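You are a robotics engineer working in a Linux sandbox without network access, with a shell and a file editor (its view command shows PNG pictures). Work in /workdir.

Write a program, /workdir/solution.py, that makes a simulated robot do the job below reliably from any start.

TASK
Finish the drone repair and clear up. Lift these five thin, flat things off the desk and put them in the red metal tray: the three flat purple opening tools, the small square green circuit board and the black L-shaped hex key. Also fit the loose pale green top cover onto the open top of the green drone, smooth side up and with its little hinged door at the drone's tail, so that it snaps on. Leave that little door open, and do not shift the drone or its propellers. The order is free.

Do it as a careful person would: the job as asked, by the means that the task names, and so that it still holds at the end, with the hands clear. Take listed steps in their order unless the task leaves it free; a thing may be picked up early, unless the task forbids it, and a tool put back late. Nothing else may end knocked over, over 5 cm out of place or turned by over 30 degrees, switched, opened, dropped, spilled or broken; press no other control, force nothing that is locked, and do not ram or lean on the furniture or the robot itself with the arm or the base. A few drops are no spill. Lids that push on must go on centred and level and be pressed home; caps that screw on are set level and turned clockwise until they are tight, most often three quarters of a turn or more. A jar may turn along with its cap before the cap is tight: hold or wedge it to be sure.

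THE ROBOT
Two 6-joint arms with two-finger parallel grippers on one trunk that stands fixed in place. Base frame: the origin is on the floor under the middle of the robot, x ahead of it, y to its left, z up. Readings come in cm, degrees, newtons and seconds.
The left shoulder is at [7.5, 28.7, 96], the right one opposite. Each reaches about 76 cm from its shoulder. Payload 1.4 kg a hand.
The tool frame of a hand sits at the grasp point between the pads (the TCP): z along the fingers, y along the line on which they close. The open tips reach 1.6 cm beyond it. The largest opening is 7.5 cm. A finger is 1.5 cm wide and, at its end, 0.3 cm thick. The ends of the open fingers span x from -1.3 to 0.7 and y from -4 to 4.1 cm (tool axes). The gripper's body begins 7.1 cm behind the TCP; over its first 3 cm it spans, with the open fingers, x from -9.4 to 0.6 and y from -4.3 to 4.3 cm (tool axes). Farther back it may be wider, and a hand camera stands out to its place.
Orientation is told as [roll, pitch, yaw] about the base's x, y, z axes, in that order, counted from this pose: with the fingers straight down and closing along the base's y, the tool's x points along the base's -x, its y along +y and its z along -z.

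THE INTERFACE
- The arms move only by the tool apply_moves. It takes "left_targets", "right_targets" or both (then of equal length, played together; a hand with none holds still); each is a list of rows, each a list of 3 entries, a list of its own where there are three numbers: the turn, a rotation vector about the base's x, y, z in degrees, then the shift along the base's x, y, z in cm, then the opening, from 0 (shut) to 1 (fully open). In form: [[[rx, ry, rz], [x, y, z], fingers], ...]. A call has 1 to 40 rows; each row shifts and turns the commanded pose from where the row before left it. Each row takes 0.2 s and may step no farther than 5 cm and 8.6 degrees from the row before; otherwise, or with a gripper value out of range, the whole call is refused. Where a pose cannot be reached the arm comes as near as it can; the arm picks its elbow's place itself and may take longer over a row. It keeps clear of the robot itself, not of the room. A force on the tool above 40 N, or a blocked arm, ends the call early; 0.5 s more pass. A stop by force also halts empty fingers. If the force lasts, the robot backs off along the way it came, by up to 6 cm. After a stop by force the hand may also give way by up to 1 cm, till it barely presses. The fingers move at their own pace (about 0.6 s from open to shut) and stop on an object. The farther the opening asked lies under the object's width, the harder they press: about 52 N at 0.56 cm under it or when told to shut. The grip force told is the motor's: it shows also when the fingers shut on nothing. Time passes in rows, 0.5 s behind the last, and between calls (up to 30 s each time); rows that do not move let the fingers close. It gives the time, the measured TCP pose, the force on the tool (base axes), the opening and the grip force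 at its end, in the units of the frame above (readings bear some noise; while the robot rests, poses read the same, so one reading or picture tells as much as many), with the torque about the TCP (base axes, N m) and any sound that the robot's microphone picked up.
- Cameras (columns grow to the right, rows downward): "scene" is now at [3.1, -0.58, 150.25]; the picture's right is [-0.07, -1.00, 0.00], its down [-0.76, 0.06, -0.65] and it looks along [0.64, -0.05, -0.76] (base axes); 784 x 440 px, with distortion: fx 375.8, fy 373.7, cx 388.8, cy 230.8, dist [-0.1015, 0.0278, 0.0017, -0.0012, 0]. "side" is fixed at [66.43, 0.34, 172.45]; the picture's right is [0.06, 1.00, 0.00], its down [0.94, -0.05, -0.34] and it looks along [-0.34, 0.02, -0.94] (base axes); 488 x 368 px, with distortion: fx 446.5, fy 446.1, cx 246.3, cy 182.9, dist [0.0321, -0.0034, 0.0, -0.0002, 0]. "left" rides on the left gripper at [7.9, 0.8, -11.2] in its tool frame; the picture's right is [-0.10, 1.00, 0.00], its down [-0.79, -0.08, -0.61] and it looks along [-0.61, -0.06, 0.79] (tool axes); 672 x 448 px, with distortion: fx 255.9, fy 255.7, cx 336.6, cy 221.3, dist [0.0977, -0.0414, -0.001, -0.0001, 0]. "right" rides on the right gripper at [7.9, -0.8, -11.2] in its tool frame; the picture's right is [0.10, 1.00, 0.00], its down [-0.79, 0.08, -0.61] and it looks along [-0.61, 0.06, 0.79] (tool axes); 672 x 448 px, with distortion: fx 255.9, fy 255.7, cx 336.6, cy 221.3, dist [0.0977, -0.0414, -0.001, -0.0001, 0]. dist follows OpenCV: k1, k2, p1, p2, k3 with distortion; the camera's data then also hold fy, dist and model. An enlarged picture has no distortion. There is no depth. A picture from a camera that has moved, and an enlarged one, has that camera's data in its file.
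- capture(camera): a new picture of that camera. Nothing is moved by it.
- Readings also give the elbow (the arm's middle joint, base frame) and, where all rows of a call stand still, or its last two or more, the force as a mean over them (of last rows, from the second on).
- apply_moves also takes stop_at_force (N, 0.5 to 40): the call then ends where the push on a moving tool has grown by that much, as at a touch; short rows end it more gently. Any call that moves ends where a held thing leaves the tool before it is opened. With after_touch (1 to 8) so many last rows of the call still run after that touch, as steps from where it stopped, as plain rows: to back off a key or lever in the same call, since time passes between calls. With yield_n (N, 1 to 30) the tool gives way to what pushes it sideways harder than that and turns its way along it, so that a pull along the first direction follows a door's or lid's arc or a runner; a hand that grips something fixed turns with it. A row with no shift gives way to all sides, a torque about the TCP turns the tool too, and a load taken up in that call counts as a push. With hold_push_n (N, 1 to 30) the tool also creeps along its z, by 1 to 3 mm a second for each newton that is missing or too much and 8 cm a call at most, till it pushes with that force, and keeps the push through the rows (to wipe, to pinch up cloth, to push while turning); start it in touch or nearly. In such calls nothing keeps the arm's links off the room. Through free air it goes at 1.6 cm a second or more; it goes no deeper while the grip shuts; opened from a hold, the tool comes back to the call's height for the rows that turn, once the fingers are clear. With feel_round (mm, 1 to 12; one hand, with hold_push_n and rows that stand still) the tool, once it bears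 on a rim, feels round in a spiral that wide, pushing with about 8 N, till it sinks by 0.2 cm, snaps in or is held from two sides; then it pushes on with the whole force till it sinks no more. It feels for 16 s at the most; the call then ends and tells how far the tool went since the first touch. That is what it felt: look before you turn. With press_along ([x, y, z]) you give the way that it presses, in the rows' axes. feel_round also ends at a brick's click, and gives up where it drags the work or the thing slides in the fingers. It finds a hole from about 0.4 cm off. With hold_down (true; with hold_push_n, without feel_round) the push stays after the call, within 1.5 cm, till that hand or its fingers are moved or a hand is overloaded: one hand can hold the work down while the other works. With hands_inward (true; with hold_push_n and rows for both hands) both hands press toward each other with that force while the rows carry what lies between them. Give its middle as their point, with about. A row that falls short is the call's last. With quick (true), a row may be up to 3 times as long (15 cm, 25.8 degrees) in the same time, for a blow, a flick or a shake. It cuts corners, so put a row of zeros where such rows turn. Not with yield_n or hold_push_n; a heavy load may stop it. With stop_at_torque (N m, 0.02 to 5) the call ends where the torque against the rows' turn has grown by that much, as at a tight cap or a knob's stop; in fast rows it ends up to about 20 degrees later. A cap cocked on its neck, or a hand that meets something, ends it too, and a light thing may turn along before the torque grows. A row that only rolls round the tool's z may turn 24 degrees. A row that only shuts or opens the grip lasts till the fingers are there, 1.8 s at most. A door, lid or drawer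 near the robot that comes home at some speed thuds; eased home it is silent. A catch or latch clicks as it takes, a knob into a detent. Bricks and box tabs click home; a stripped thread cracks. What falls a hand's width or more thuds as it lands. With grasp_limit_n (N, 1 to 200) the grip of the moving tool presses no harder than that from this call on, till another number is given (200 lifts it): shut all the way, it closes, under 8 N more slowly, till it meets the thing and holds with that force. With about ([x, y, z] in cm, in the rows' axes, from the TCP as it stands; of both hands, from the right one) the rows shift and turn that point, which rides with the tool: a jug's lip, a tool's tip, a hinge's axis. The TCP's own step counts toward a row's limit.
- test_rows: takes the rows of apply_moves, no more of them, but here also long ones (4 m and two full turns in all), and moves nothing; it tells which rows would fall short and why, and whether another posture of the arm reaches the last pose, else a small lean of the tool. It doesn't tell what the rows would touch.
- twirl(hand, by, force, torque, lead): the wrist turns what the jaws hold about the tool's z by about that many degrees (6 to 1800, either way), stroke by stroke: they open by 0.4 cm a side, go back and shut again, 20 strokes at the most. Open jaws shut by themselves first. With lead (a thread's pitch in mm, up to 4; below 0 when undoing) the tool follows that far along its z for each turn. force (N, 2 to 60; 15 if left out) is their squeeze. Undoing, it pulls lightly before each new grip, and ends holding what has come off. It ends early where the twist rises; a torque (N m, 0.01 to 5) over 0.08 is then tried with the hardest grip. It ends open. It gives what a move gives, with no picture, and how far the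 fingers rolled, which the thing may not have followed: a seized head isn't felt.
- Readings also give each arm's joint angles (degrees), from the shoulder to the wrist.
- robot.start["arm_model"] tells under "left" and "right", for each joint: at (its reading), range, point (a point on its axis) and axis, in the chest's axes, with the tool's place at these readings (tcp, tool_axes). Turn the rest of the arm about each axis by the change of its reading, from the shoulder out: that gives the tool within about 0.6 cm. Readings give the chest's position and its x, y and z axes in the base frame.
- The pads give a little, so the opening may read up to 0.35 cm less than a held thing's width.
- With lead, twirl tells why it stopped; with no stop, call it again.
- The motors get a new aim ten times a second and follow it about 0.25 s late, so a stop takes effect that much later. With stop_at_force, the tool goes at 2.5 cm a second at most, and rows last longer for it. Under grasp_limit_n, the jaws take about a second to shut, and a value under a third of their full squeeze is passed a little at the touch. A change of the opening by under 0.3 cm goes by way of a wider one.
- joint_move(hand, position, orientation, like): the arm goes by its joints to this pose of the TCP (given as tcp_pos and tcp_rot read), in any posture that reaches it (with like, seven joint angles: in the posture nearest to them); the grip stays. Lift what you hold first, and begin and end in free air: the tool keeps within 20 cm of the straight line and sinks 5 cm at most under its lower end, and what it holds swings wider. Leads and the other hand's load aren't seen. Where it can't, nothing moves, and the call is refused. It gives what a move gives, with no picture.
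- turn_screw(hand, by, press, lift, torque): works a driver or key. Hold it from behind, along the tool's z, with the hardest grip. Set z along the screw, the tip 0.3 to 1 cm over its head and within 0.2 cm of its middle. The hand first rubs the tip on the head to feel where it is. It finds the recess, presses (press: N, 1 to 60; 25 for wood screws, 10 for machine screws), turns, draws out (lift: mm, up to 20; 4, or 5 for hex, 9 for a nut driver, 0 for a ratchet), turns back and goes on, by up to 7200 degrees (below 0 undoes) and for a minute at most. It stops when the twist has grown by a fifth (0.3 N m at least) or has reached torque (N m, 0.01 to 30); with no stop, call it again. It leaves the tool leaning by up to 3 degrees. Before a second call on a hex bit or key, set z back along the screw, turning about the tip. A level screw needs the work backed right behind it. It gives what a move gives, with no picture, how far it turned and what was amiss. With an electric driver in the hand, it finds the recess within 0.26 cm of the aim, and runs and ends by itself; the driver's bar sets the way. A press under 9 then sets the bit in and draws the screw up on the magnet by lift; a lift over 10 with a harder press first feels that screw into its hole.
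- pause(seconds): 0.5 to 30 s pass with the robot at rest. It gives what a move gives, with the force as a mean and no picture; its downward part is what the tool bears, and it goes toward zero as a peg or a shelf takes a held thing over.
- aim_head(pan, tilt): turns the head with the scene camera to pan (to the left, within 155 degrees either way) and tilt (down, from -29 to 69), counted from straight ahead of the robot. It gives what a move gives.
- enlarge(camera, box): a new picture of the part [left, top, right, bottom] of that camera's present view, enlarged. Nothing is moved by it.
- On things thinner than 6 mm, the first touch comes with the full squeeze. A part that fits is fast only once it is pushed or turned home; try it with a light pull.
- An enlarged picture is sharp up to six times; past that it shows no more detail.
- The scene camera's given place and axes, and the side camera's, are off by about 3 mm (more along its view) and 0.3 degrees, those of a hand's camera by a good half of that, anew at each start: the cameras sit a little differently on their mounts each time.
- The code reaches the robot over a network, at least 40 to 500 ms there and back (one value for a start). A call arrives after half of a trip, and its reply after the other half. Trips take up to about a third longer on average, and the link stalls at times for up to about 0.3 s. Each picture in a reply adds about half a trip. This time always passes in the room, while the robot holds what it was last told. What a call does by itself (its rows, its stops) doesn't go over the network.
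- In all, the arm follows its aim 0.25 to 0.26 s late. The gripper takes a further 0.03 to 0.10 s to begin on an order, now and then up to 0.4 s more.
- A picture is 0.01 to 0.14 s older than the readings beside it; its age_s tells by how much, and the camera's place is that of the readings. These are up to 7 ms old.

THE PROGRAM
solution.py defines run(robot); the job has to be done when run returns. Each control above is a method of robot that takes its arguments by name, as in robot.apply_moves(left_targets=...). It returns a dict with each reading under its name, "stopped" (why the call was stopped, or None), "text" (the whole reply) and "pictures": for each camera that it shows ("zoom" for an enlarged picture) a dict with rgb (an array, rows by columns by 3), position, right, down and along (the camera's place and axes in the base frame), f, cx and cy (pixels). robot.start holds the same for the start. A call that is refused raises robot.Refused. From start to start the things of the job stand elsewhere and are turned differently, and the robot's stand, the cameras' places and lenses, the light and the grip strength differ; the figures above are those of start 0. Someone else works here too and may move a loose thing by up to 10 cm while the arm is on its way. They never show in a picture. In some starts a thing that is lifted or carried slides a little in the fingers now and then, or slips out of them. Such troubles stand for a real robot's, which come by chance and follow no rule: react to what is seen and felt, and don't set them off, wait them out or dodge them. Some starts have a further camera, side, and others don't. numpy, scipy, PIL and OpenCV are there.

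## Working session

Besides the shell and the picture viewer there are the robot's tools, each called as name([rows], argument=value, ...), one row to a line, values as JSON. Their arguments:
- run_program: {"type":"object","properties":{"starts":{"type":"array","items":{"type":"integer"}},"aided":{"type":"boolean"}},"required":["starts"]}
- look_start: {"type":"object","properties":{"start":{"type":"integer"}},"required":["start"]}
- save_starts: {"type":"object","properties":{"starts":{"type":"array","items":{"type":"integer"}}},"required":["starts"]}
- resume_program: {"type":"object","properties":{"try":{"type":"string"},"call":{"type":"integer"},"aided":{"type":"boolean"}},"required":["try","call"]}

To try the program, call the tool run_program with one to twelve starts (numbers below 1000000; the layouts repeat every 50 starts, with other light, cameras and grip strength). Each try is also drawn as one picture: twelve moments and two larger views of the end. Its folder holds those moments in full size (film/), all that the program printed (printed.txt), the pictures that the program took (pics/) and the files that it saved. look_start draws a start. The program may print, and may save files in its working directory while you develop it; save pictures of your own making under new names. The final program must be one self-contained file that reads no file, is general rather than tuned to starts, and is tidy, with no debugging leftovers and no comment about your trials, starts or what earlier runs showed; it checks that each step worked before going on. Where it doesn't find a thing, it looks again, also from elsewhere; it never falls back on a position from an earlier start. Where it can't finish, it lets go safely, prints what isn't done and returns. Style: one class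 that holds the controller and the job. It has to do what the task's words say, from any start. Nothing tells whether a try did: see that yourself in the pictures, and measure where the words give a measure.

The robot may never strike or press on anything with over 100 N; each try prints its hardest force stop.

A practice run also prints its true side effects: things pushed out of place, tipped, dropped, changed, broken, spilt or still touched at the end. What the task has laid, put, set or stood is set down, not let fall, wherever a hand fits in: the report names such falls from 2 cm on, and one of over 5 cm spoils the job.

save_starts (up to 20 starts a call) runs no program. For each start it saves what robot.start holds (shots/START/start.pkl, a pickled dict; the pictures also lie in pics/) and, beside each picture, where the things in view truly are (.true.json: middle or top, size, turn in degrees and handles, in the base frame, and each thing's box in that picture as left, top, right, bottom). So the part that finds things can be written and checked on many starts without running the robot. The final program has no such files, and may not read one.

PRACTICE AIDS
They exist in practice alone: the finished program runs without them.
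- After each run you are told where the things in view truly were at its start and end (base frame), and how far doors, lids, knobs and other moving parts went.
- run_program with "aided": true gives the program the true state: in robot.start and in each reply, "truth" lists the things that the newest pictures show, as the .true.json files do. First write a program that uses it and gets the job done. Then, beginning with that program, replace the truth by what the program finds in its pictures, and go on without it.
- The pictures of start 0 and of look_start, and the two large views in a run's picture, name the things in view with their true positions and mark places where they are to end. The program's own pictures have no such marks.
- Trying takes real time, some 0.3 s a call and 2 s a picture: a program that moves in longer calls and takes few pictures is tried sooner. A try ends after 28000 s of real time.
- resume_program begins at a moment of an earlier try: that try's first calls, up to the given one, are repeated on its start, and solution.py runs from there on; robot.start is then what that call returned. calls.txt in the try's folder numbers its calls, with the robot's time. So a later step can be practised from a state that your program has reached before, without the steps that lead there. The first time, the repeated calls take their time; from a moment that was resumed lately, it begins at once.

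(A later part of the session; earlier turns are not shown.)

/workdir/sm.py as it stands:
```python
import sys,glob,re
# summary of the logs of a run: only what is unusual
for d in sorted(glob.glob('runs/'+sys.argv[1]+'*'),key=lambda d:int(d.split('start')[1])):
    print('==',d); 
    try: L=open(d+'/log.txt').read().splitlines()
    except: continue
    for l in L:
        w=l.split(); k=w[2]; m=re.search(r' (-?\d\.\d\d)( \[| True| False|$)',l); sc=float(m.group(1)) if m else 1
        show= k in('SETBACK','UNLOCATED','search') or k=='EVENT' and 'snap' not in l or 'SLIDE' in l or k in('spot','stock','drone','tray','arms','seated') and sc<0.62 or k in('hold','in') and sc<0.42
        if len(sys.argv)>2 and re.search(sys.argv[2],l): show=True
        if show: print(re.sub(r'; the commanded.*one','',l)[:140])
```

run_program(starts=[20,39,29,30,31,33])

```text
start 20: the program ran to its end; ended at 922 s after 372 calls; force stops 0; side effects: drone tipped; drone on the floor; prop fr1 screw on the floor; prop fr2 screw on the floor; prop fl1 screw on the floor; prop fl2 screw on the floor; picture: runs/036_start20/film.png
truly, at the start (base frame, cm): hex key middle [43.6, -26.7, 75.2], turned 79.0 degrees; red battery tray top [56.4, -0.6, 75.2], turned 78.0 degrees; wide opening wedge middle [51.0, -15.6, 75.2], turned -28.0 degrees; pry tool middle [59.7, -17.8, 75.2], turned -106.0 degrees; steel case opener middle [61.8, -25.9, 75.2], turned 134.0 degrees; spare motor board middle [42.5, -35.8, 75.1], turned 103.0 degrees; camera drone middle [44.7, 16.6, 77.0], turned 89.0 degrees; front left motor middle [40.6, 7.6, 79.5], turned to -0.0 degrees (shut 0.0, open 360.0); front left first propeller blade middle [41.9, 9.4, 80.0], turned to 0.0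 degrees (shut 0.0, open 360.0); front left second propeller blade middle [42.0, 10.3, 80.2], turned to 0.0 degrees (shut 0.0, open 360.0); front left drone arm middle [41.1, 8.9, 78.1], turned to 0.0 degrees (shut 0.0, open 100.0); drone camera middle [38.3, 16.2, 77.1], turned to 0.0 degrees (shut 0.0, open -85.0); front right first propeller blade middle [37.7, 24.6, 80.1], turned to -0.0 degrees (shut 0.0, open 360.0); front right motor middle [40.2, 25.2, 79.5], turned to 0.0 degrees (shut 0.0, open 360.0); front right drone arm middle [40.8, 23.8, 78.1], turned to 0.0 degrees (shut 0.0, open 100.0); front right second propeller blade middle [39.6, 28.3, 80.1], turned to -0.0 degrees (shut 0.0, open 360.0)
truly, at the end (base frame, cm): hex key middle [56.2, -0.7, 75.4], turned -165.0 degrees; red battery tray top [56.6, -0.5, 75.2], turned 79.0 degrees; wide opening wedge middle [58.3, -1.4, 75.4], turned -76.0 degrees; pry tool middle [59.3, 0.7, 75.4], turned 115.0 degrees; steel case opener middle [55.1, -0.1, 75.9], turned 144.0 degrees; spare motor board middle [58.7, -1.5, 75.7], turned 150.0 degrees; camera drone middle [18.2, 29.1, 2.6], turned 59.0 degrees; battery door middle [47.3, 41.6, 76.5], turned to 0.2 degrees (shut 75.0, open 0.0); drone top cover middle [47.3, 34.6, 75.6], turned 177.0 degrees
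truly, parts that move: front left motor turns from 0 (shut) to 360 (open) degrees: -0 at the start, -0 to -0 on the way, -0 at the end; front left first propeller blade turns from 0 (shut) to 360 (open) degrees: 0 at the start, 0 to 0 on the way, 0 at the end; front left second propeller blade turns from 0 (shut) to 360 (open) degrees: 0 at the start, 0 to 0 on the way, 0 at the end; front left drone arm turns from 0 (shut) to 100 (open) degrees: 0 at the start, 0 to 0 on the way, 0 at the end; drone camera turns from 0 (shut) to -85 (open) degrees: 0 at the start, 0 to 0 on the way, 0 at the end; front right first propeller blade turns from 0 (shut) to 360 (open) degrees: -0 at the start, -0 to -0 on the way, -0 at the end; front right motor turns from 0 (shut) to 360 (open) degrees: 0 at the start, -0.7 to 0 on the way, -0.7 at the end; front right drone arm turns from 0 (shut) to 100 (open) degrees: 0 at the start, 0 to 0 on the way, 0 at the end
Setback: the right arm stopped in row 4 (right hand): the held thing left the tool; the commanded pose is now the measured one
Setback: the drone is no longer where it was
Setback: the drone is no longer where it was
Setback: the wedge is nowhere to be seen
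Setback: the drone is no longer where it was
Setback: the drone is no longer where it was
Setback: the drone is no longer where it was
Setback: the drone is no longer where it was
Setback: the wedge is nowhere to be seen
Not done: the wedge is not in the tray.
Not done: the cover is not on the drone.
snapped False t 917.5 cpu 338

start 39: the program ran to its end; ended at 570 s after 282 calls; force stops 0; side effects: none; picture: runs/036_start39/film.png
truly, at the start (base frame, cm): hex key middle [45.5, -22.8, 75.2], turned -98.0 degrees; red battery tray top [51.5, 2.2, 75.2], turned 90.0 degrees; wide opening wedge middle [61.2, 4.2, 75.2], turned 4.0 degrees; pry tool middle [57.9, -11.7, 75.2], turned 111.0 degrees; steel case opener middle [42.6, -12.8, 75.2], turned 10.0 degrees; spare motor board middle [59.5, -20.1, 75.1], turned -106.0 degrees; camera drone middle [47.8, 17.7, 77.0], turned 132.0 degrees; front right first propeller blade middle [37.2, 18.9, 80.1], turned to -0.0 degrees (shut 0.0, open 360.0); front right second propeller blade middle [36.2, 22.9, 80.1], turned to -0.0 degrees (shut 0.0, open 360.0); front right motor middle [38.7, 21.0, 79.5], turned to 0.0 degrees (shut 0.0, open 360.0); front right drone arm middle [40.0, 20.3, 78.1], turned to 0.0 degrees (shut 0.0, open 100.0); drone camera middle [43.4, 13.0, 77.1], turned to 0.0 degrees (shut 0.0, open -85.0); front left second propeller blade middle [50.0, 11.2, 80.2], turned to 0.0 degrees (shut 0.0, open 360.0); front left first propeller blade middle [50.6, 10.4, 80.0], turned to 0.0 degrees (shut 0.0, open 360.0); rear right first propeller blade middle [45.6, 28.2, 78.0], turned to 0.0 degrees (shut 0.0, open 360.0); front left motor middle [50.9, 8.2, 79.5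], turned to -0.0 degrees (shut 0.0, open 360.0)
truly, at the end (base frame, cm): hex key middle [50.3, 2.8, 75.4], turned 23.0 degrees; red battery tray top [51.5, 2.3, 75.2], turned 90.0 degrees; wide opening wedge middle [51.1, -0.5, 76.0], turned -102.0 degrees; pry tool middle [49.6, 3.6, 75.4], turned 131.0 degrees; steel case opener middle [51.2, 3.0, 75.8], turned 130.0 degrees; spare motor board middle [53.2, 1.9, 75.9], turned -23.0 degrees; camera drone middle [47.8, 17.7, 77.0], turned 132.0 degrees; front right second propeller blade middle [36.2, 22.8, 80.1], turned to -0.0 degrees (shut 0.0, open 360.0); rear right second propeller blade middle [45.6, 32.5, 78.0], turned to 0.1 degrees (shut 0.0, open 360.0); screw of the front right first propeller blade middle [38.9, 20.8, 80.2], turned 128.0 degrees; front right motor middle [38.7, 20.9, 79.5], turned to 0.1 degrees (shut 0.0, open 360.0); front right first propeller blade middle [37.3, 18.8, 80.1], turned to 0.3 degrees (shut 0.0, open 360.0); screw of the rear right second propeller blade middle [46.9, 30.2, 78.1], turned 128.0 degrees; rear right first propeller blade middle [45.6, 28.2, 78.0], turned to 0.0 degrees (shut 0.0, open 360.0); screw of the rear right first propeller blade middle [47.8, 29.9, 78.1], turned 128.0 degrees; rear right motor middle [47.7, 30.0, 77.4], turned to 0.0 degrees (shut 0.0, open 360.0)
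truly, parts that move: front right first propeller blade turns from 0 (shut) to 360 (open) degrees: -0 at the start, -0 to 0.3 on the way, 0.3 at the end; front right second propeller blade turns from 0 (shut) to 360 (open) degrees: -0 at the start, -0 to -0 on the way, -0 at the end; front right motor turns from 0 (shut) to 360 (open) degrees: 0 at the start, 0 to 0.1 on the way, 0.1 at the end; front right drone arm turns from 0 (shut) to 100 (open) degrees: 0 at the start, 0 to 0 on the way, 0 at the end; drone camera turns from 0 (shut) to -85 (open) degrees: 0 at the start, 0 to 0.1 on the way, 0.1 at the end; front left second propeller blade turns from 0 (shut) to 360 (open) degrees: 0 at the start, 0 to 0.1 on the way, 0.1 at the end; front left first propeller blade turns from 0 (shut) to 360 (open) degrees: 0 at the start, 0 to 0.1 on the way, 0.1 at the end; rear right first propeller blade turns from 0 (shut) to 360 (open) degrees: 0 at the start, 0 to 0 on the way, 0 at the end
Done: the five things are in the tray and the cover is on the drone.
snapped True t 570.1 cpu 153

start 29: the program ran to its end; ended at 402 s after 231 calls; force stops 0; side effects: none; picture: runs/036_start29/film.png
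truly, at the start (base frame, cm): hex key middle [37.6, -30.3, 75.2], turned 118.0 degrees; red battery tray top [51.1, -3.8, 75.2], turned 137.0 degrees; wide opening wedge middle [39.9, -18.9, 75.2], turned 92.0 degrees; pry tool middle [55.0, -23.0, 75.2], turned 111.0 degrees; steel case opener middle [50.6, -31.3, 75.2], turned -157.0 degrees; spare motor board middle [56.8, -35.2, 75.1], turned -100.0 degrees; camera drone middle [49.2, 12.2, 77.0], turned -90.0 degrees; rear right second propeller blade middle [41.0, -0.4, 78.0], turned to -0.0 degrees (shut 0.0, open 360.0); rear right motor middle [41.2, 2.9, 77.4], turned to 0.0 degrees (shut 0.0, open 360.0); rear right first propeller blade middle [43.9, 2.9, 78.0], turned to 0.0 degrees (shut 0.0, open 360.0); rear right drone arm middle [42.4, 5.0, 76.5], turned to 0.0 degrees (shut 0.0, open 100.0); chipped propeller blade middle [39.2, 18.2, 78.1], turned to -0.0 degrees (shut 0.0, open 360.0); rear left first propeller blade middle [41.1, 18.4, 78.0], turned to 0.0 degrees (shut 0.0, open 360.0); rear left motor middle [40.3, 21.0, 77.4], turned to 0.0 degrees (shut 0.0, open 360.0); rear left drone arm middle [41.6, 19.1, 76.5], turned to 0.0 degrees (shut 0.0, open 100.0); front right motor middle [53.9, 3.7, 79.5], turned to 0.0 degrees (shut 0.0, open 360.0)
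truly, at the end (base frame, cm): hex key middle [51.5, -4.1, 75.4], turned -120.0 degrees; red battery tray top [51.1, -3.8, 75.2], turned 137.0 degrees; wide opening wedge middle [49.3, -7.2, 76.0], turned 80.0 degrees; pry tool middle [51.0, -6.4, 75.6], turned 82.0 degrees; steel case opener middle [52.5, -4.1, 75.7], turned 118.0 degrees; spare motor board middle [50.4, -4.3, 76.1], turned -88.0 degrees; camera drone middle [49.3, 12.2, 77.0], turned -90.0 degrees; chipped propeller blade middle [39.3, 18.2, 78.1], turned to -0.2 degrees (shut 0.0, open 360.0); rear left first propeller blade middle [41.3, 18.4, 78.0], turned to -0.2 degrees (shut 0.0, open 360.0); rear left drone arm middle [41.8, 19.1, 76.5], turned to 0.0 degrees (shut 0.0, open 100.0)
truly, parts that move: rear right second propeller blade turns from 0 (shut) to 360 (open) degrees: -0 at the start, -0 to -0 on the way, -0 at the end; rear right motor turns from 0 (shut) to 360 (open) degrees: 0 at the start, 0 to 0 on the way, 0 at the end; rear right first propeller blade turns from 0 (shut) to 360 (open) degrees: 0 at the start, 0 to 0 on the way, 0 at the end; rear right drone arm turns from 0 (shut) to 100 (open) degrees: 0 at the start, 0 to 0 on the way, 0 at the end; chipped propeller blade turns from 0 (shut) to 360 (open) degrees: -0 at the start, -0.2 to -0 on the way, -0.2 at the end; rear left first propeller blade turns from 0 (shut) to 360 (open) degrees: 0 at the start, -0.2 to 0 on the way, -0.2 at the end; rear left motor turns from 0 (shut) to 360 (open) degrees: 0 at the start, 0 to 0 on the way, 0 at the end; rear left drone arm turns from 0 (shut) to 100 (open) degrees: 0 at the start, 0 to 0 on the way, 0 at the end
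Done: the five things are in the tray and the cover is on the drone.
snapped True t 402.1 cpu 111

start 30: the program ran to its end; ended at 560 s after 263 calls; force stops 0; side effects: none; picture: runs/036_start30/film.png
truly, at the start (base frame, cm): hex key middle [41.2, -18.3, 75.2], turned -90.0 degrees; red battery tray top [54.1, 3.0, 75.2], turned -66.0 degrees; wide opening wedge middle [53.0, -5.8, 75.2], turned 90.0 degrees; pry tool middle [56.0, -23.3, 75.2], turned 50.0 degrees; steel case opener middle [53.3, -12.9, 75.2], turned -73.0 degrees; spare motor board middle [42.8, -28.6, 75.1], turned 16.0 degrees; camera drone middle [48.9, 19.0, 77.0], turned -115.0 degrees; rear right second propeller blade middle [36.2, 10.9, 78.0], turned to -0.0 degrees (shut 0.0, open 360.0); rear right motor middle [37.7, 13.8, 77.4], turned to 0.0 degrees (shut 0.0, open 360.0); rear right first propeller blade middle [40.2, 12.7, 78.0], turned to 0.0 degrees (shut 0.0, open 360.0); rear right drone arm middle [39.7, 15.3, 76.5], turned to 0.0 degrees (shut 0.0, open 100.0); front right second propeller blade middle [48.9, 6.2, 80.1], turned to -0.0 degrees (shut 0.0, open 360.0); front right motor middle [49.6, 9.3, 79.5], turned to 0.0 degrees (shut 0.0, open 360.0); front right drone arm middle [49.6, 10.8, 78.1], turned to 0.0 degrees (shut 0.0, open 100.0); front right first propeller blade middle [52.1, 8.8, 80.1], turned to -0.0 degrees (shut 0.0, open 360.0); chipped propeller blade middle [42.2, 28.6, 78.1], turned to -0.0 degrees (shut 0.0, open 360.0)
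truly, at the end (base frame, cm): hex key middle [54.5, 1.1, 75.4], turned -147.0 degrees; red battery tray top [54.1, 3.0, 75.2], turned -66.0 degrees; wide opening wedge middle [53.8, 4.4, 75.3], turned 118.0 degrees; pry tool middle [54.6, 1.7, 75.4], turned 122.0 degrees; steel case opener middle [53.4, 3.1, 75.8], turned -29.0 degrees; spare motor board middle [52.8, 1.9, 76.1], turned 149.0 degrees; camera drone middle [48.8, 19.0, 77.0], turned -115.0 degrees; chipped propeller blade middle [42.2, 28.6, 78.1], turned to 0.3 degrees (shut 0.0, open 360.0); screw of the chipped propeller blade middle [44.1, 30.4, 78.2], turned -118.0 degrees; rear left motor middle [44.4, 30.7, 77.4], turned to 0.3 degrees (shut 0.0, open 360.0); screw of the rear left first propeller blade middle [45.1, 30.7, 78.1], turned -118.0 degrees; rear left first propeller blade middle [44.1, 28.0, 78.0], turned to 0.2 degrees (shut 0.0, open 360.0); rear left drone arm middle [44.8, 28.4, 76.5], turned to 0.0 degrees (shut 0.0, open 100.0); battery door middle [43.2, 21.6, 79.5], turned to 0.1 degrees (shut 75.0, open 0.0); screw of the rear right first propeller blade middle [37.7, 14.1, 78.1], turned -118.0 degrees; rear right motor middle [37.7, 13.9, 77.4], turned to -0.0 degrees (shut 0.0, open 360.0)
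truly, parts that move: rear right second propeller blade turns from 0 (shut) to 360 (open) degrees: -0 at the start, -0 to -0 on the way, -0 at the end; rear right motor turns from 0 (shut) to 360 (open) degrees: 0 at the start, 0 to 0 on the way, -0 at the end; rear right first propeller blade turns from 0 (shut) to 360 (open) degrees: 0 at the start, 0 to 0 on the way, 0 at the end; rear right drone arm turns from 0 (shut) to 100 (open) degrees: 0 at the start, 0 to 0 on the way, 0 at the end; front right second propeller blade turns from 0 (shut) to 360 (open) degrees: -0 at the start, -0 to -0 on the way, -0 at the end; front right motor turns from 0 (shut) to 360 (open) degrees: 0 at the start, 0 to 0 on the way, 0 at the end; front right drone arm turns from 0 (shut) to 100 (open) degrees: 0 at the start, 0 to 0.1 on the way, 0 at the end; front right first propeller blade turns from 0 (shut) to 360 (open) degrees: -0 at the start, -0 to -0 on the way, -0 at the end
Setback: the right arm stopped in row 6 (right hand): the held thing left the tool; the commanded pose is now the measured one
Done: the five things are in the tray and the cover is on the drone.
snapped True t 560.0 cpu 138

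start 31: the program ran to its end; ended at 435 s after 205 calls; force stops 0; side effects: none; picture: runs/036_start31/film.png
truly, at the start (base frame, cm): hex key middle [34.0, -13.0, 75.2], turned 90.0 degrees; red battery tray top [46.6, 5.5, 75.2], turned -141.0 degrees; wide opening wedge middle [52.7, -12.5, 75.2], turned -14.0 degrees; pry tool middle [39.7, -14.3, 75.2], turned -161.0 degrees; steel case opener middle [46.5, -23.0, 75.2], turned 94.0 degrees; spare motor board middle [38.5, -23.9, 75.1], turned -23.0 degrees; camera drone middle [44.2, 22.2, 77.0], turned -90.0 degrees; rear right second propeller blade middle [36.0, 9.6, 78.0], turned to -0.0 degrees (shut 0.0, open 360.0); rear right motor middle [36.2, 12.9, 77.4], turned to 0.0 degrees (shut 0.0, open 360.0); rear right first propeller blade middle [38.9, 12.8, 78.0], turned to 0.0 degrees (shut 0.0, open 360.0); rear right drone arm middle [37.4, 15.0, 76.5], turned to 0.0 degrees (shut 0.0, open 100.0); front right second propeller blade middle [49.5, 10.6, 80.1], turned to -0.0 degrees (shut 0.0, open 360.0); front right motor middle [48.9, 13.7, 79.5], turned to 0.0 degrees (shut 0.0, open 360.0); front right drone arm middle [48.3, 15.0, 78.1], turned to 0.0 degrees (shut 0.0, open 100.0); red battery tray middle [46.6, 5.5, 76.7], turned -141.0 degrees; front right first propeller blade middle [51.4, 14.3, 80.1], turned to -0.0 degrees (shut 0.0, open 360.0)
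truly, at the end (base frame, cm): hex key middle [44.5, 4.4, 75.4], turned 98.0 degrees; red battery tray top [46.6, 5.5, 75.2], turned -141.0 degrees; wide opening wedge middle [46.8, 6.3, 76.0], turned -24.0 degrees; pry tool middle [44.5, 8.2, 75.8], turned -28.0 degrees; steel case opener middle [48.4, 2.9, 75.7], turned 125.0 degrees; spare motor board middle [43.9, 5.7, 75.9], turned -68.0 degrees; camera drone middle [44.4, 22.2, 77.0], turned -90.0 degrees; chipped propeller blade middle [34.4, 28.2, 78.1], turned to 0.1 degrees (shut 0.0, open 360.0); rear left first propeller blade middle [36.4, 28.5, 78.0], turned to 0.0 degrees (shut 0.0, open 360.0); rear left drone arm middle [36.8, 29.1, 76.5], turned to 0.0 degrees (shut 0.0, open 100.0); battery door middle [38.2, 22.3, 79.5], turned to 0.1 degrees (shut 75.0, open 0.0); screw of the front left first propeller blade middle [48.6, 31.7, 80.1], turned -94.0 degrees; front left first propeller blade middle [47.2, 29.4, 80.0], turned to 0.0 degrees (shut 0.0, open 360.0); front left second propeller blade middle [47.1, 28.5, 80.2], turned to 0.1 degrees (shut 0.0, open 360.0); front left motor middle [48.4, 31.3, 79.5], turned to 0.0 degrees (shut 0.0, open 360.0); screw of the front left second propeller blade middle [48.8, 30.7, 80.3], turned -94.0 degrees
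truly, parts that move: rear right second propeller blade turns from 0 (shut) to 360 (open) degrees: -0 at the start, -0 to -0 on the way, -0 at the end; rear right motor turns from 0 (shut) to 360 (open) degrees: 0 at the start, 0 to 0 on the way, 0 at the end; rear right first propeller blade turns from 0 (shut) to 360 (open) degrees: 0 at the start, 0 to 0 on the way, 0 at the end; rear right drone arm turns from 0 (shut) to 100 (open) degrees: 0 at the start, 0 to 0 on the way, 0 at the end; front right second propeller blade turns from 0 (shut) to 360 (open) degrees: -0 at the start, -0 to -0 on the way, -0 at the end; front right motor turns from 0 (shut) to 360 (open) degrees: 0 at the start, 0 to 0 on the way, 0 at the end; front right drone arm turns from 0 (shut) to 100 (open) degrees: 0 at the start, 0 to 0 on the way, 0 at the end; front right first propeller blade turns from 0 (shut) to 360 (open) degrees: -0 at the start, -0 to -0 on the way, -0 at the end
Done: the five things are in the tray and the cover is on the drone.
snapped True t 435.0 cpu 119

start 33: the program ran to its end; ended at 408 s after 202 calls; force stops 0; side effects: none; picture: runs/036_start33/film.png
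truly, at the start (base frame, cm): hex key middle [41.5, -25.6, 75.2], turned 62.0 degrees; red battery tray top [49.2, -5.7, 75.2], turned -173.0 degrees; wide opening wedge middle [46.0, -15.5, 75.2], turned 87.0 degrees; pry tool middle [50.7, -21.1, 75.2], turned 56.0 degrees; steel case opener middle [53.2, -28.9, 75.2], turned 125.0 degrees; spare motor board middle [39.9, -37.0, 75.1], turned -131.0 degrees; camera drone middle [46.4, 10.1, 77.0], turned 166.0 degrees; front right second propeller blade middle [33.8, 7.8, 80.1], turned to -0.0 degrees (shut 0.0, open 360.0); front right first propeller blade middle [37.0, 5.1, 80.1], turned to -0.0 degrees (shut 0.0, open 360.0); front right motor middle [37.0, 7.7, 79.5], turned to 0.0 degrees (shut 0.0, open 360.0); front right drone arm middle [38.4, 7.9, 78.1], turned to 0.0 degrees (shut 0.0, open 100.0); rear right first propeller blade middle [38.6, 17.6, 78.0], turned to 0.0 degrees (shut 0.0, open 360.0); drone camera middle [45.3, 3.7, 77.1], turned to 0.0 degrees (shut 0.0, open -85.0); rear right second propeller blade middle [36.2, 21.1, 78.0], turned to -0.0 degrees (shut 0.0, open 360.0); rear right motor middle [39.4, 20.2, 77.4], turned to 0.0 degrees (shut 0.0, open 360.0); rear right drone arm middle [41.1, 18.5, 76.5], turned to 0.0 degrees (shut 0.0, open 100.0)
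truly, at the end (base frame, cm): hex key middle [50.9, -5.6, 75.4], turned -82.0 degrees; red battery tray top [49.2, -5.7, 75.2], turned -172.0 degrees; wide opening wedge middle [47.7, -5.3, 75.4], turned 10.0 degrees; pry tool middle [50.7, -5.3, 75.4], turned -2.0 degrees; steel case opener middle [49.4, -7.6, 75.8], turned 101.0 degrees; spare motor board middle [48.3, -3.1, 75.8], turned -172.0 degrees; camera drone middle [46.4, 10.1, 77.0], turned 166.0 degrees; rear right second propeller blade middle [36.2, 21.1, 78.0], turned to 0.0 degrees (shut 0.0, open 360.0); rear right first propeller blade middle [38.7, 17.6, 78.0], turned to -0.0 degrees (shut 0.0, open 360.0); rear right drone arm middle [41.1, 18.5, 76.5], turned to 0.0 degrees (shut 0.0, open 100.0)
truly, parts that move: front right second propeller blade turns from 0 (shut) to 360 (open) degrees: -0 at the start, -0 to -0 on the way, -0 at the end; front right first propeller blade turns from 0 (shut) to 360 (open) degrees: -0 at the start, -0 to -0 on the way, -0 at the end; front right motor turns from 0 (shut) to 360 (open) degrees: 0 at the start, 0 to 0 on the way, 0 at the end; front right drone arm turns from 0 (shut) to 100 (open) degrees: 0 at the start, 0 to 0 on the way, 0 at the end; rear right first propeller blade turns from 0 (shut) to 360 (open) degrees: 0 at the start, 0 to 0 on the way, -0 at the end; drone camera turns from 0 (shut) to -85 (open) degrees: 0 at the start, 0 to 0 on the way, 0 at the end; rear right second propeller blade turns from 0 (shut) to 360 (open) degrees: -0 at the start, -0 to -0 on the way, 0 at the end; rear right motor turns from 0 (shut) to 360 (open) degrees: 0 at the start, 0 to 0 on the way, 0 at the end
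Done: the five things are in the tray and the cover is on the drone.
snapped True t 407.9 cpu 117
```

```bash
cd /workdir && ls && wc -l src/*.py && python3 sm.py 036_start20 | head -150
```

```text
__pycache__
base.py
base2.py
dev.py
ed.py
fitm.py
geo.py
kin.py
lst.py
m.py
mk.sh
mont.py
pics
refit.py
runs
shots
sm.py
solution.py
src
start0
sv.py
t1.py
t10.py
t11.py
t12.py
t13.py
t14.py
t15.py
t16.py
t17.py
t18.py
t19.py
t2.py
t20.py
t21.py
t22.py
t23.py
t24.py
t25.py
t26.py
t27.py
t28.py
t29.py
t3.py
t30.py
t31.py
t32.py
t33.py
t34.py
t35.py
t36.py
t37.py
t38.py
t39.py
t4.py
t40.py
t41.py
t42.py
t43.py
t44.py
t45.py
t46.py
t47.py
t5.py
t6.py
t7.py
t8.py
t9.py
tmp
vis.py
x1.py
x10.py
x11.py
x12.py
x13.py
x14.py
x15.py
x16.py
x17.py
x2.py
x3.py
x4.py
x5.py
x6.py
x7.py
x8.py
x9.py
xbase.py
xdbg.py
zv.py
   83 src/a_head.py
  143 src/b_cam.py
  228 src/c_shapes.py
   89 src/d_things.py
   90 src/e_arm.py
  258 src/f_plan.py
  671 src/g_job.py
 1562 total
== runs/036_start20
 141 L14 EVENT None stopped in row 4 (right hand): the held thing left the tool 56.54 -0.81 76.12 h15 t30 s0
 141 L14 SETBACK the right arm stopped in row 4 (right hand): the held thing left the tool
 363 L37 plan cover left SLIDE 53.16 31.65 75.00 h92 t-0 s0 by [-6.36  6.36  0.  ]
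 434 L44 EVENT thud, thud, thud, thud None 46.28 16.50 83.01 h1 t8 s-1
 434 L45 arms 0.00
 434 L45 SETBACK the drone is no longer where it was
 485 L47 drone 0.00 [45.24 16.83 75.02 | 0.1 -0.1 -178.2]
 485 L47 SETBACK the drone is no longer where it was
 518 L48 search wedge 0 None
 525 L49 search wedge 0 None
 532 L50 search wedge 0 None
 532 L50 in tray wedge 0.25 [55.93 -2.72 76.00 | 0.0 0.0 -177.6]
 542 L51 search wedge 0 None
 556 L52 search wedge 0 None
 556 L52 in tray wedge 0.30 [53.69 -1.36 76.00 | 0.0 0.0 103.0]
 563 L53 search wedge 0 None
 573 L54 search wedge 0 None
 573 L54 in tray wedge 0.04 [59.46 2.07 76.00 | 180.0 0.0 18.1]
 585 L55 search wedge 0 None
 593 L56 search wedge 0 None
 603 L57 search wedge 0 None
 614 L58 search wedge 0 None
 622 L59 search wedge 0 None
 632 L60 search wedge 0 None
 632 L60 SETBACK the wedge is nowhere to be seen
 666 L61 drone 0.00 [45.24 16.83 75.02 | 0.1 -0.1 -178.2]
 666 L61 SETBACK the drone is no longer where it was
 698 L62 drone 0.00 [45.24 16.83 75.02 | 0.1 -0.1 -178.2]
 698 L62 SETBACK the drone is no longer where it was
 730 L63 drone 0.00 [45.24 16.83 75.02 | 0.1 -0.1 -178.2]
 730 L63 SETBACK the drone is no longer where it was
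 760 L64 drone 0.00 [45.24 16.83 75.02 | 0.1 -0.1 -178.2]
 760 L64 SETBACK the drone is no longer where it was
 794 L65 search wedge 0 None
 800 L66 search wedge 0 None
 807 L67 search wedge 0 None
 807 L67 in tray wedge 0.21 [54.87 -3.52 76.00 | 0.0 0.0 54.7]
 817 L68 search wedge 0 None
 817 L68 in tray wedge 0.04 [53.11 -1.67 76.00 | 180.0 0.0 0.1]
 830 L69 search wedge 0 None
 830 L69 in tray wedge 0.30 [53.86 -2.25 76.00 | 180.0 0.0 101.8]
 838 L70 search wedge 0 None
 848 L71 search wedge 0 None
 848 L71 in tray wedge 0.04 [56.49 -0.66 76.00 | 180.0 0.0 121.9]
 861 L72 search wedge 0 None
 868 L73 search wedge 0 None
 878 L74 search wedge 0 None
 890 L75 search wedge 0 None
 897 L76 search wedge 0 None
 907 L77 search wedge 0 None
 907 L77 SETBACK the wedge is nowhere to be seen
 918 L77 stock wedge 0.00 [64.80 -18.89 75.00 | 0.0 0.0 -0.2]
```

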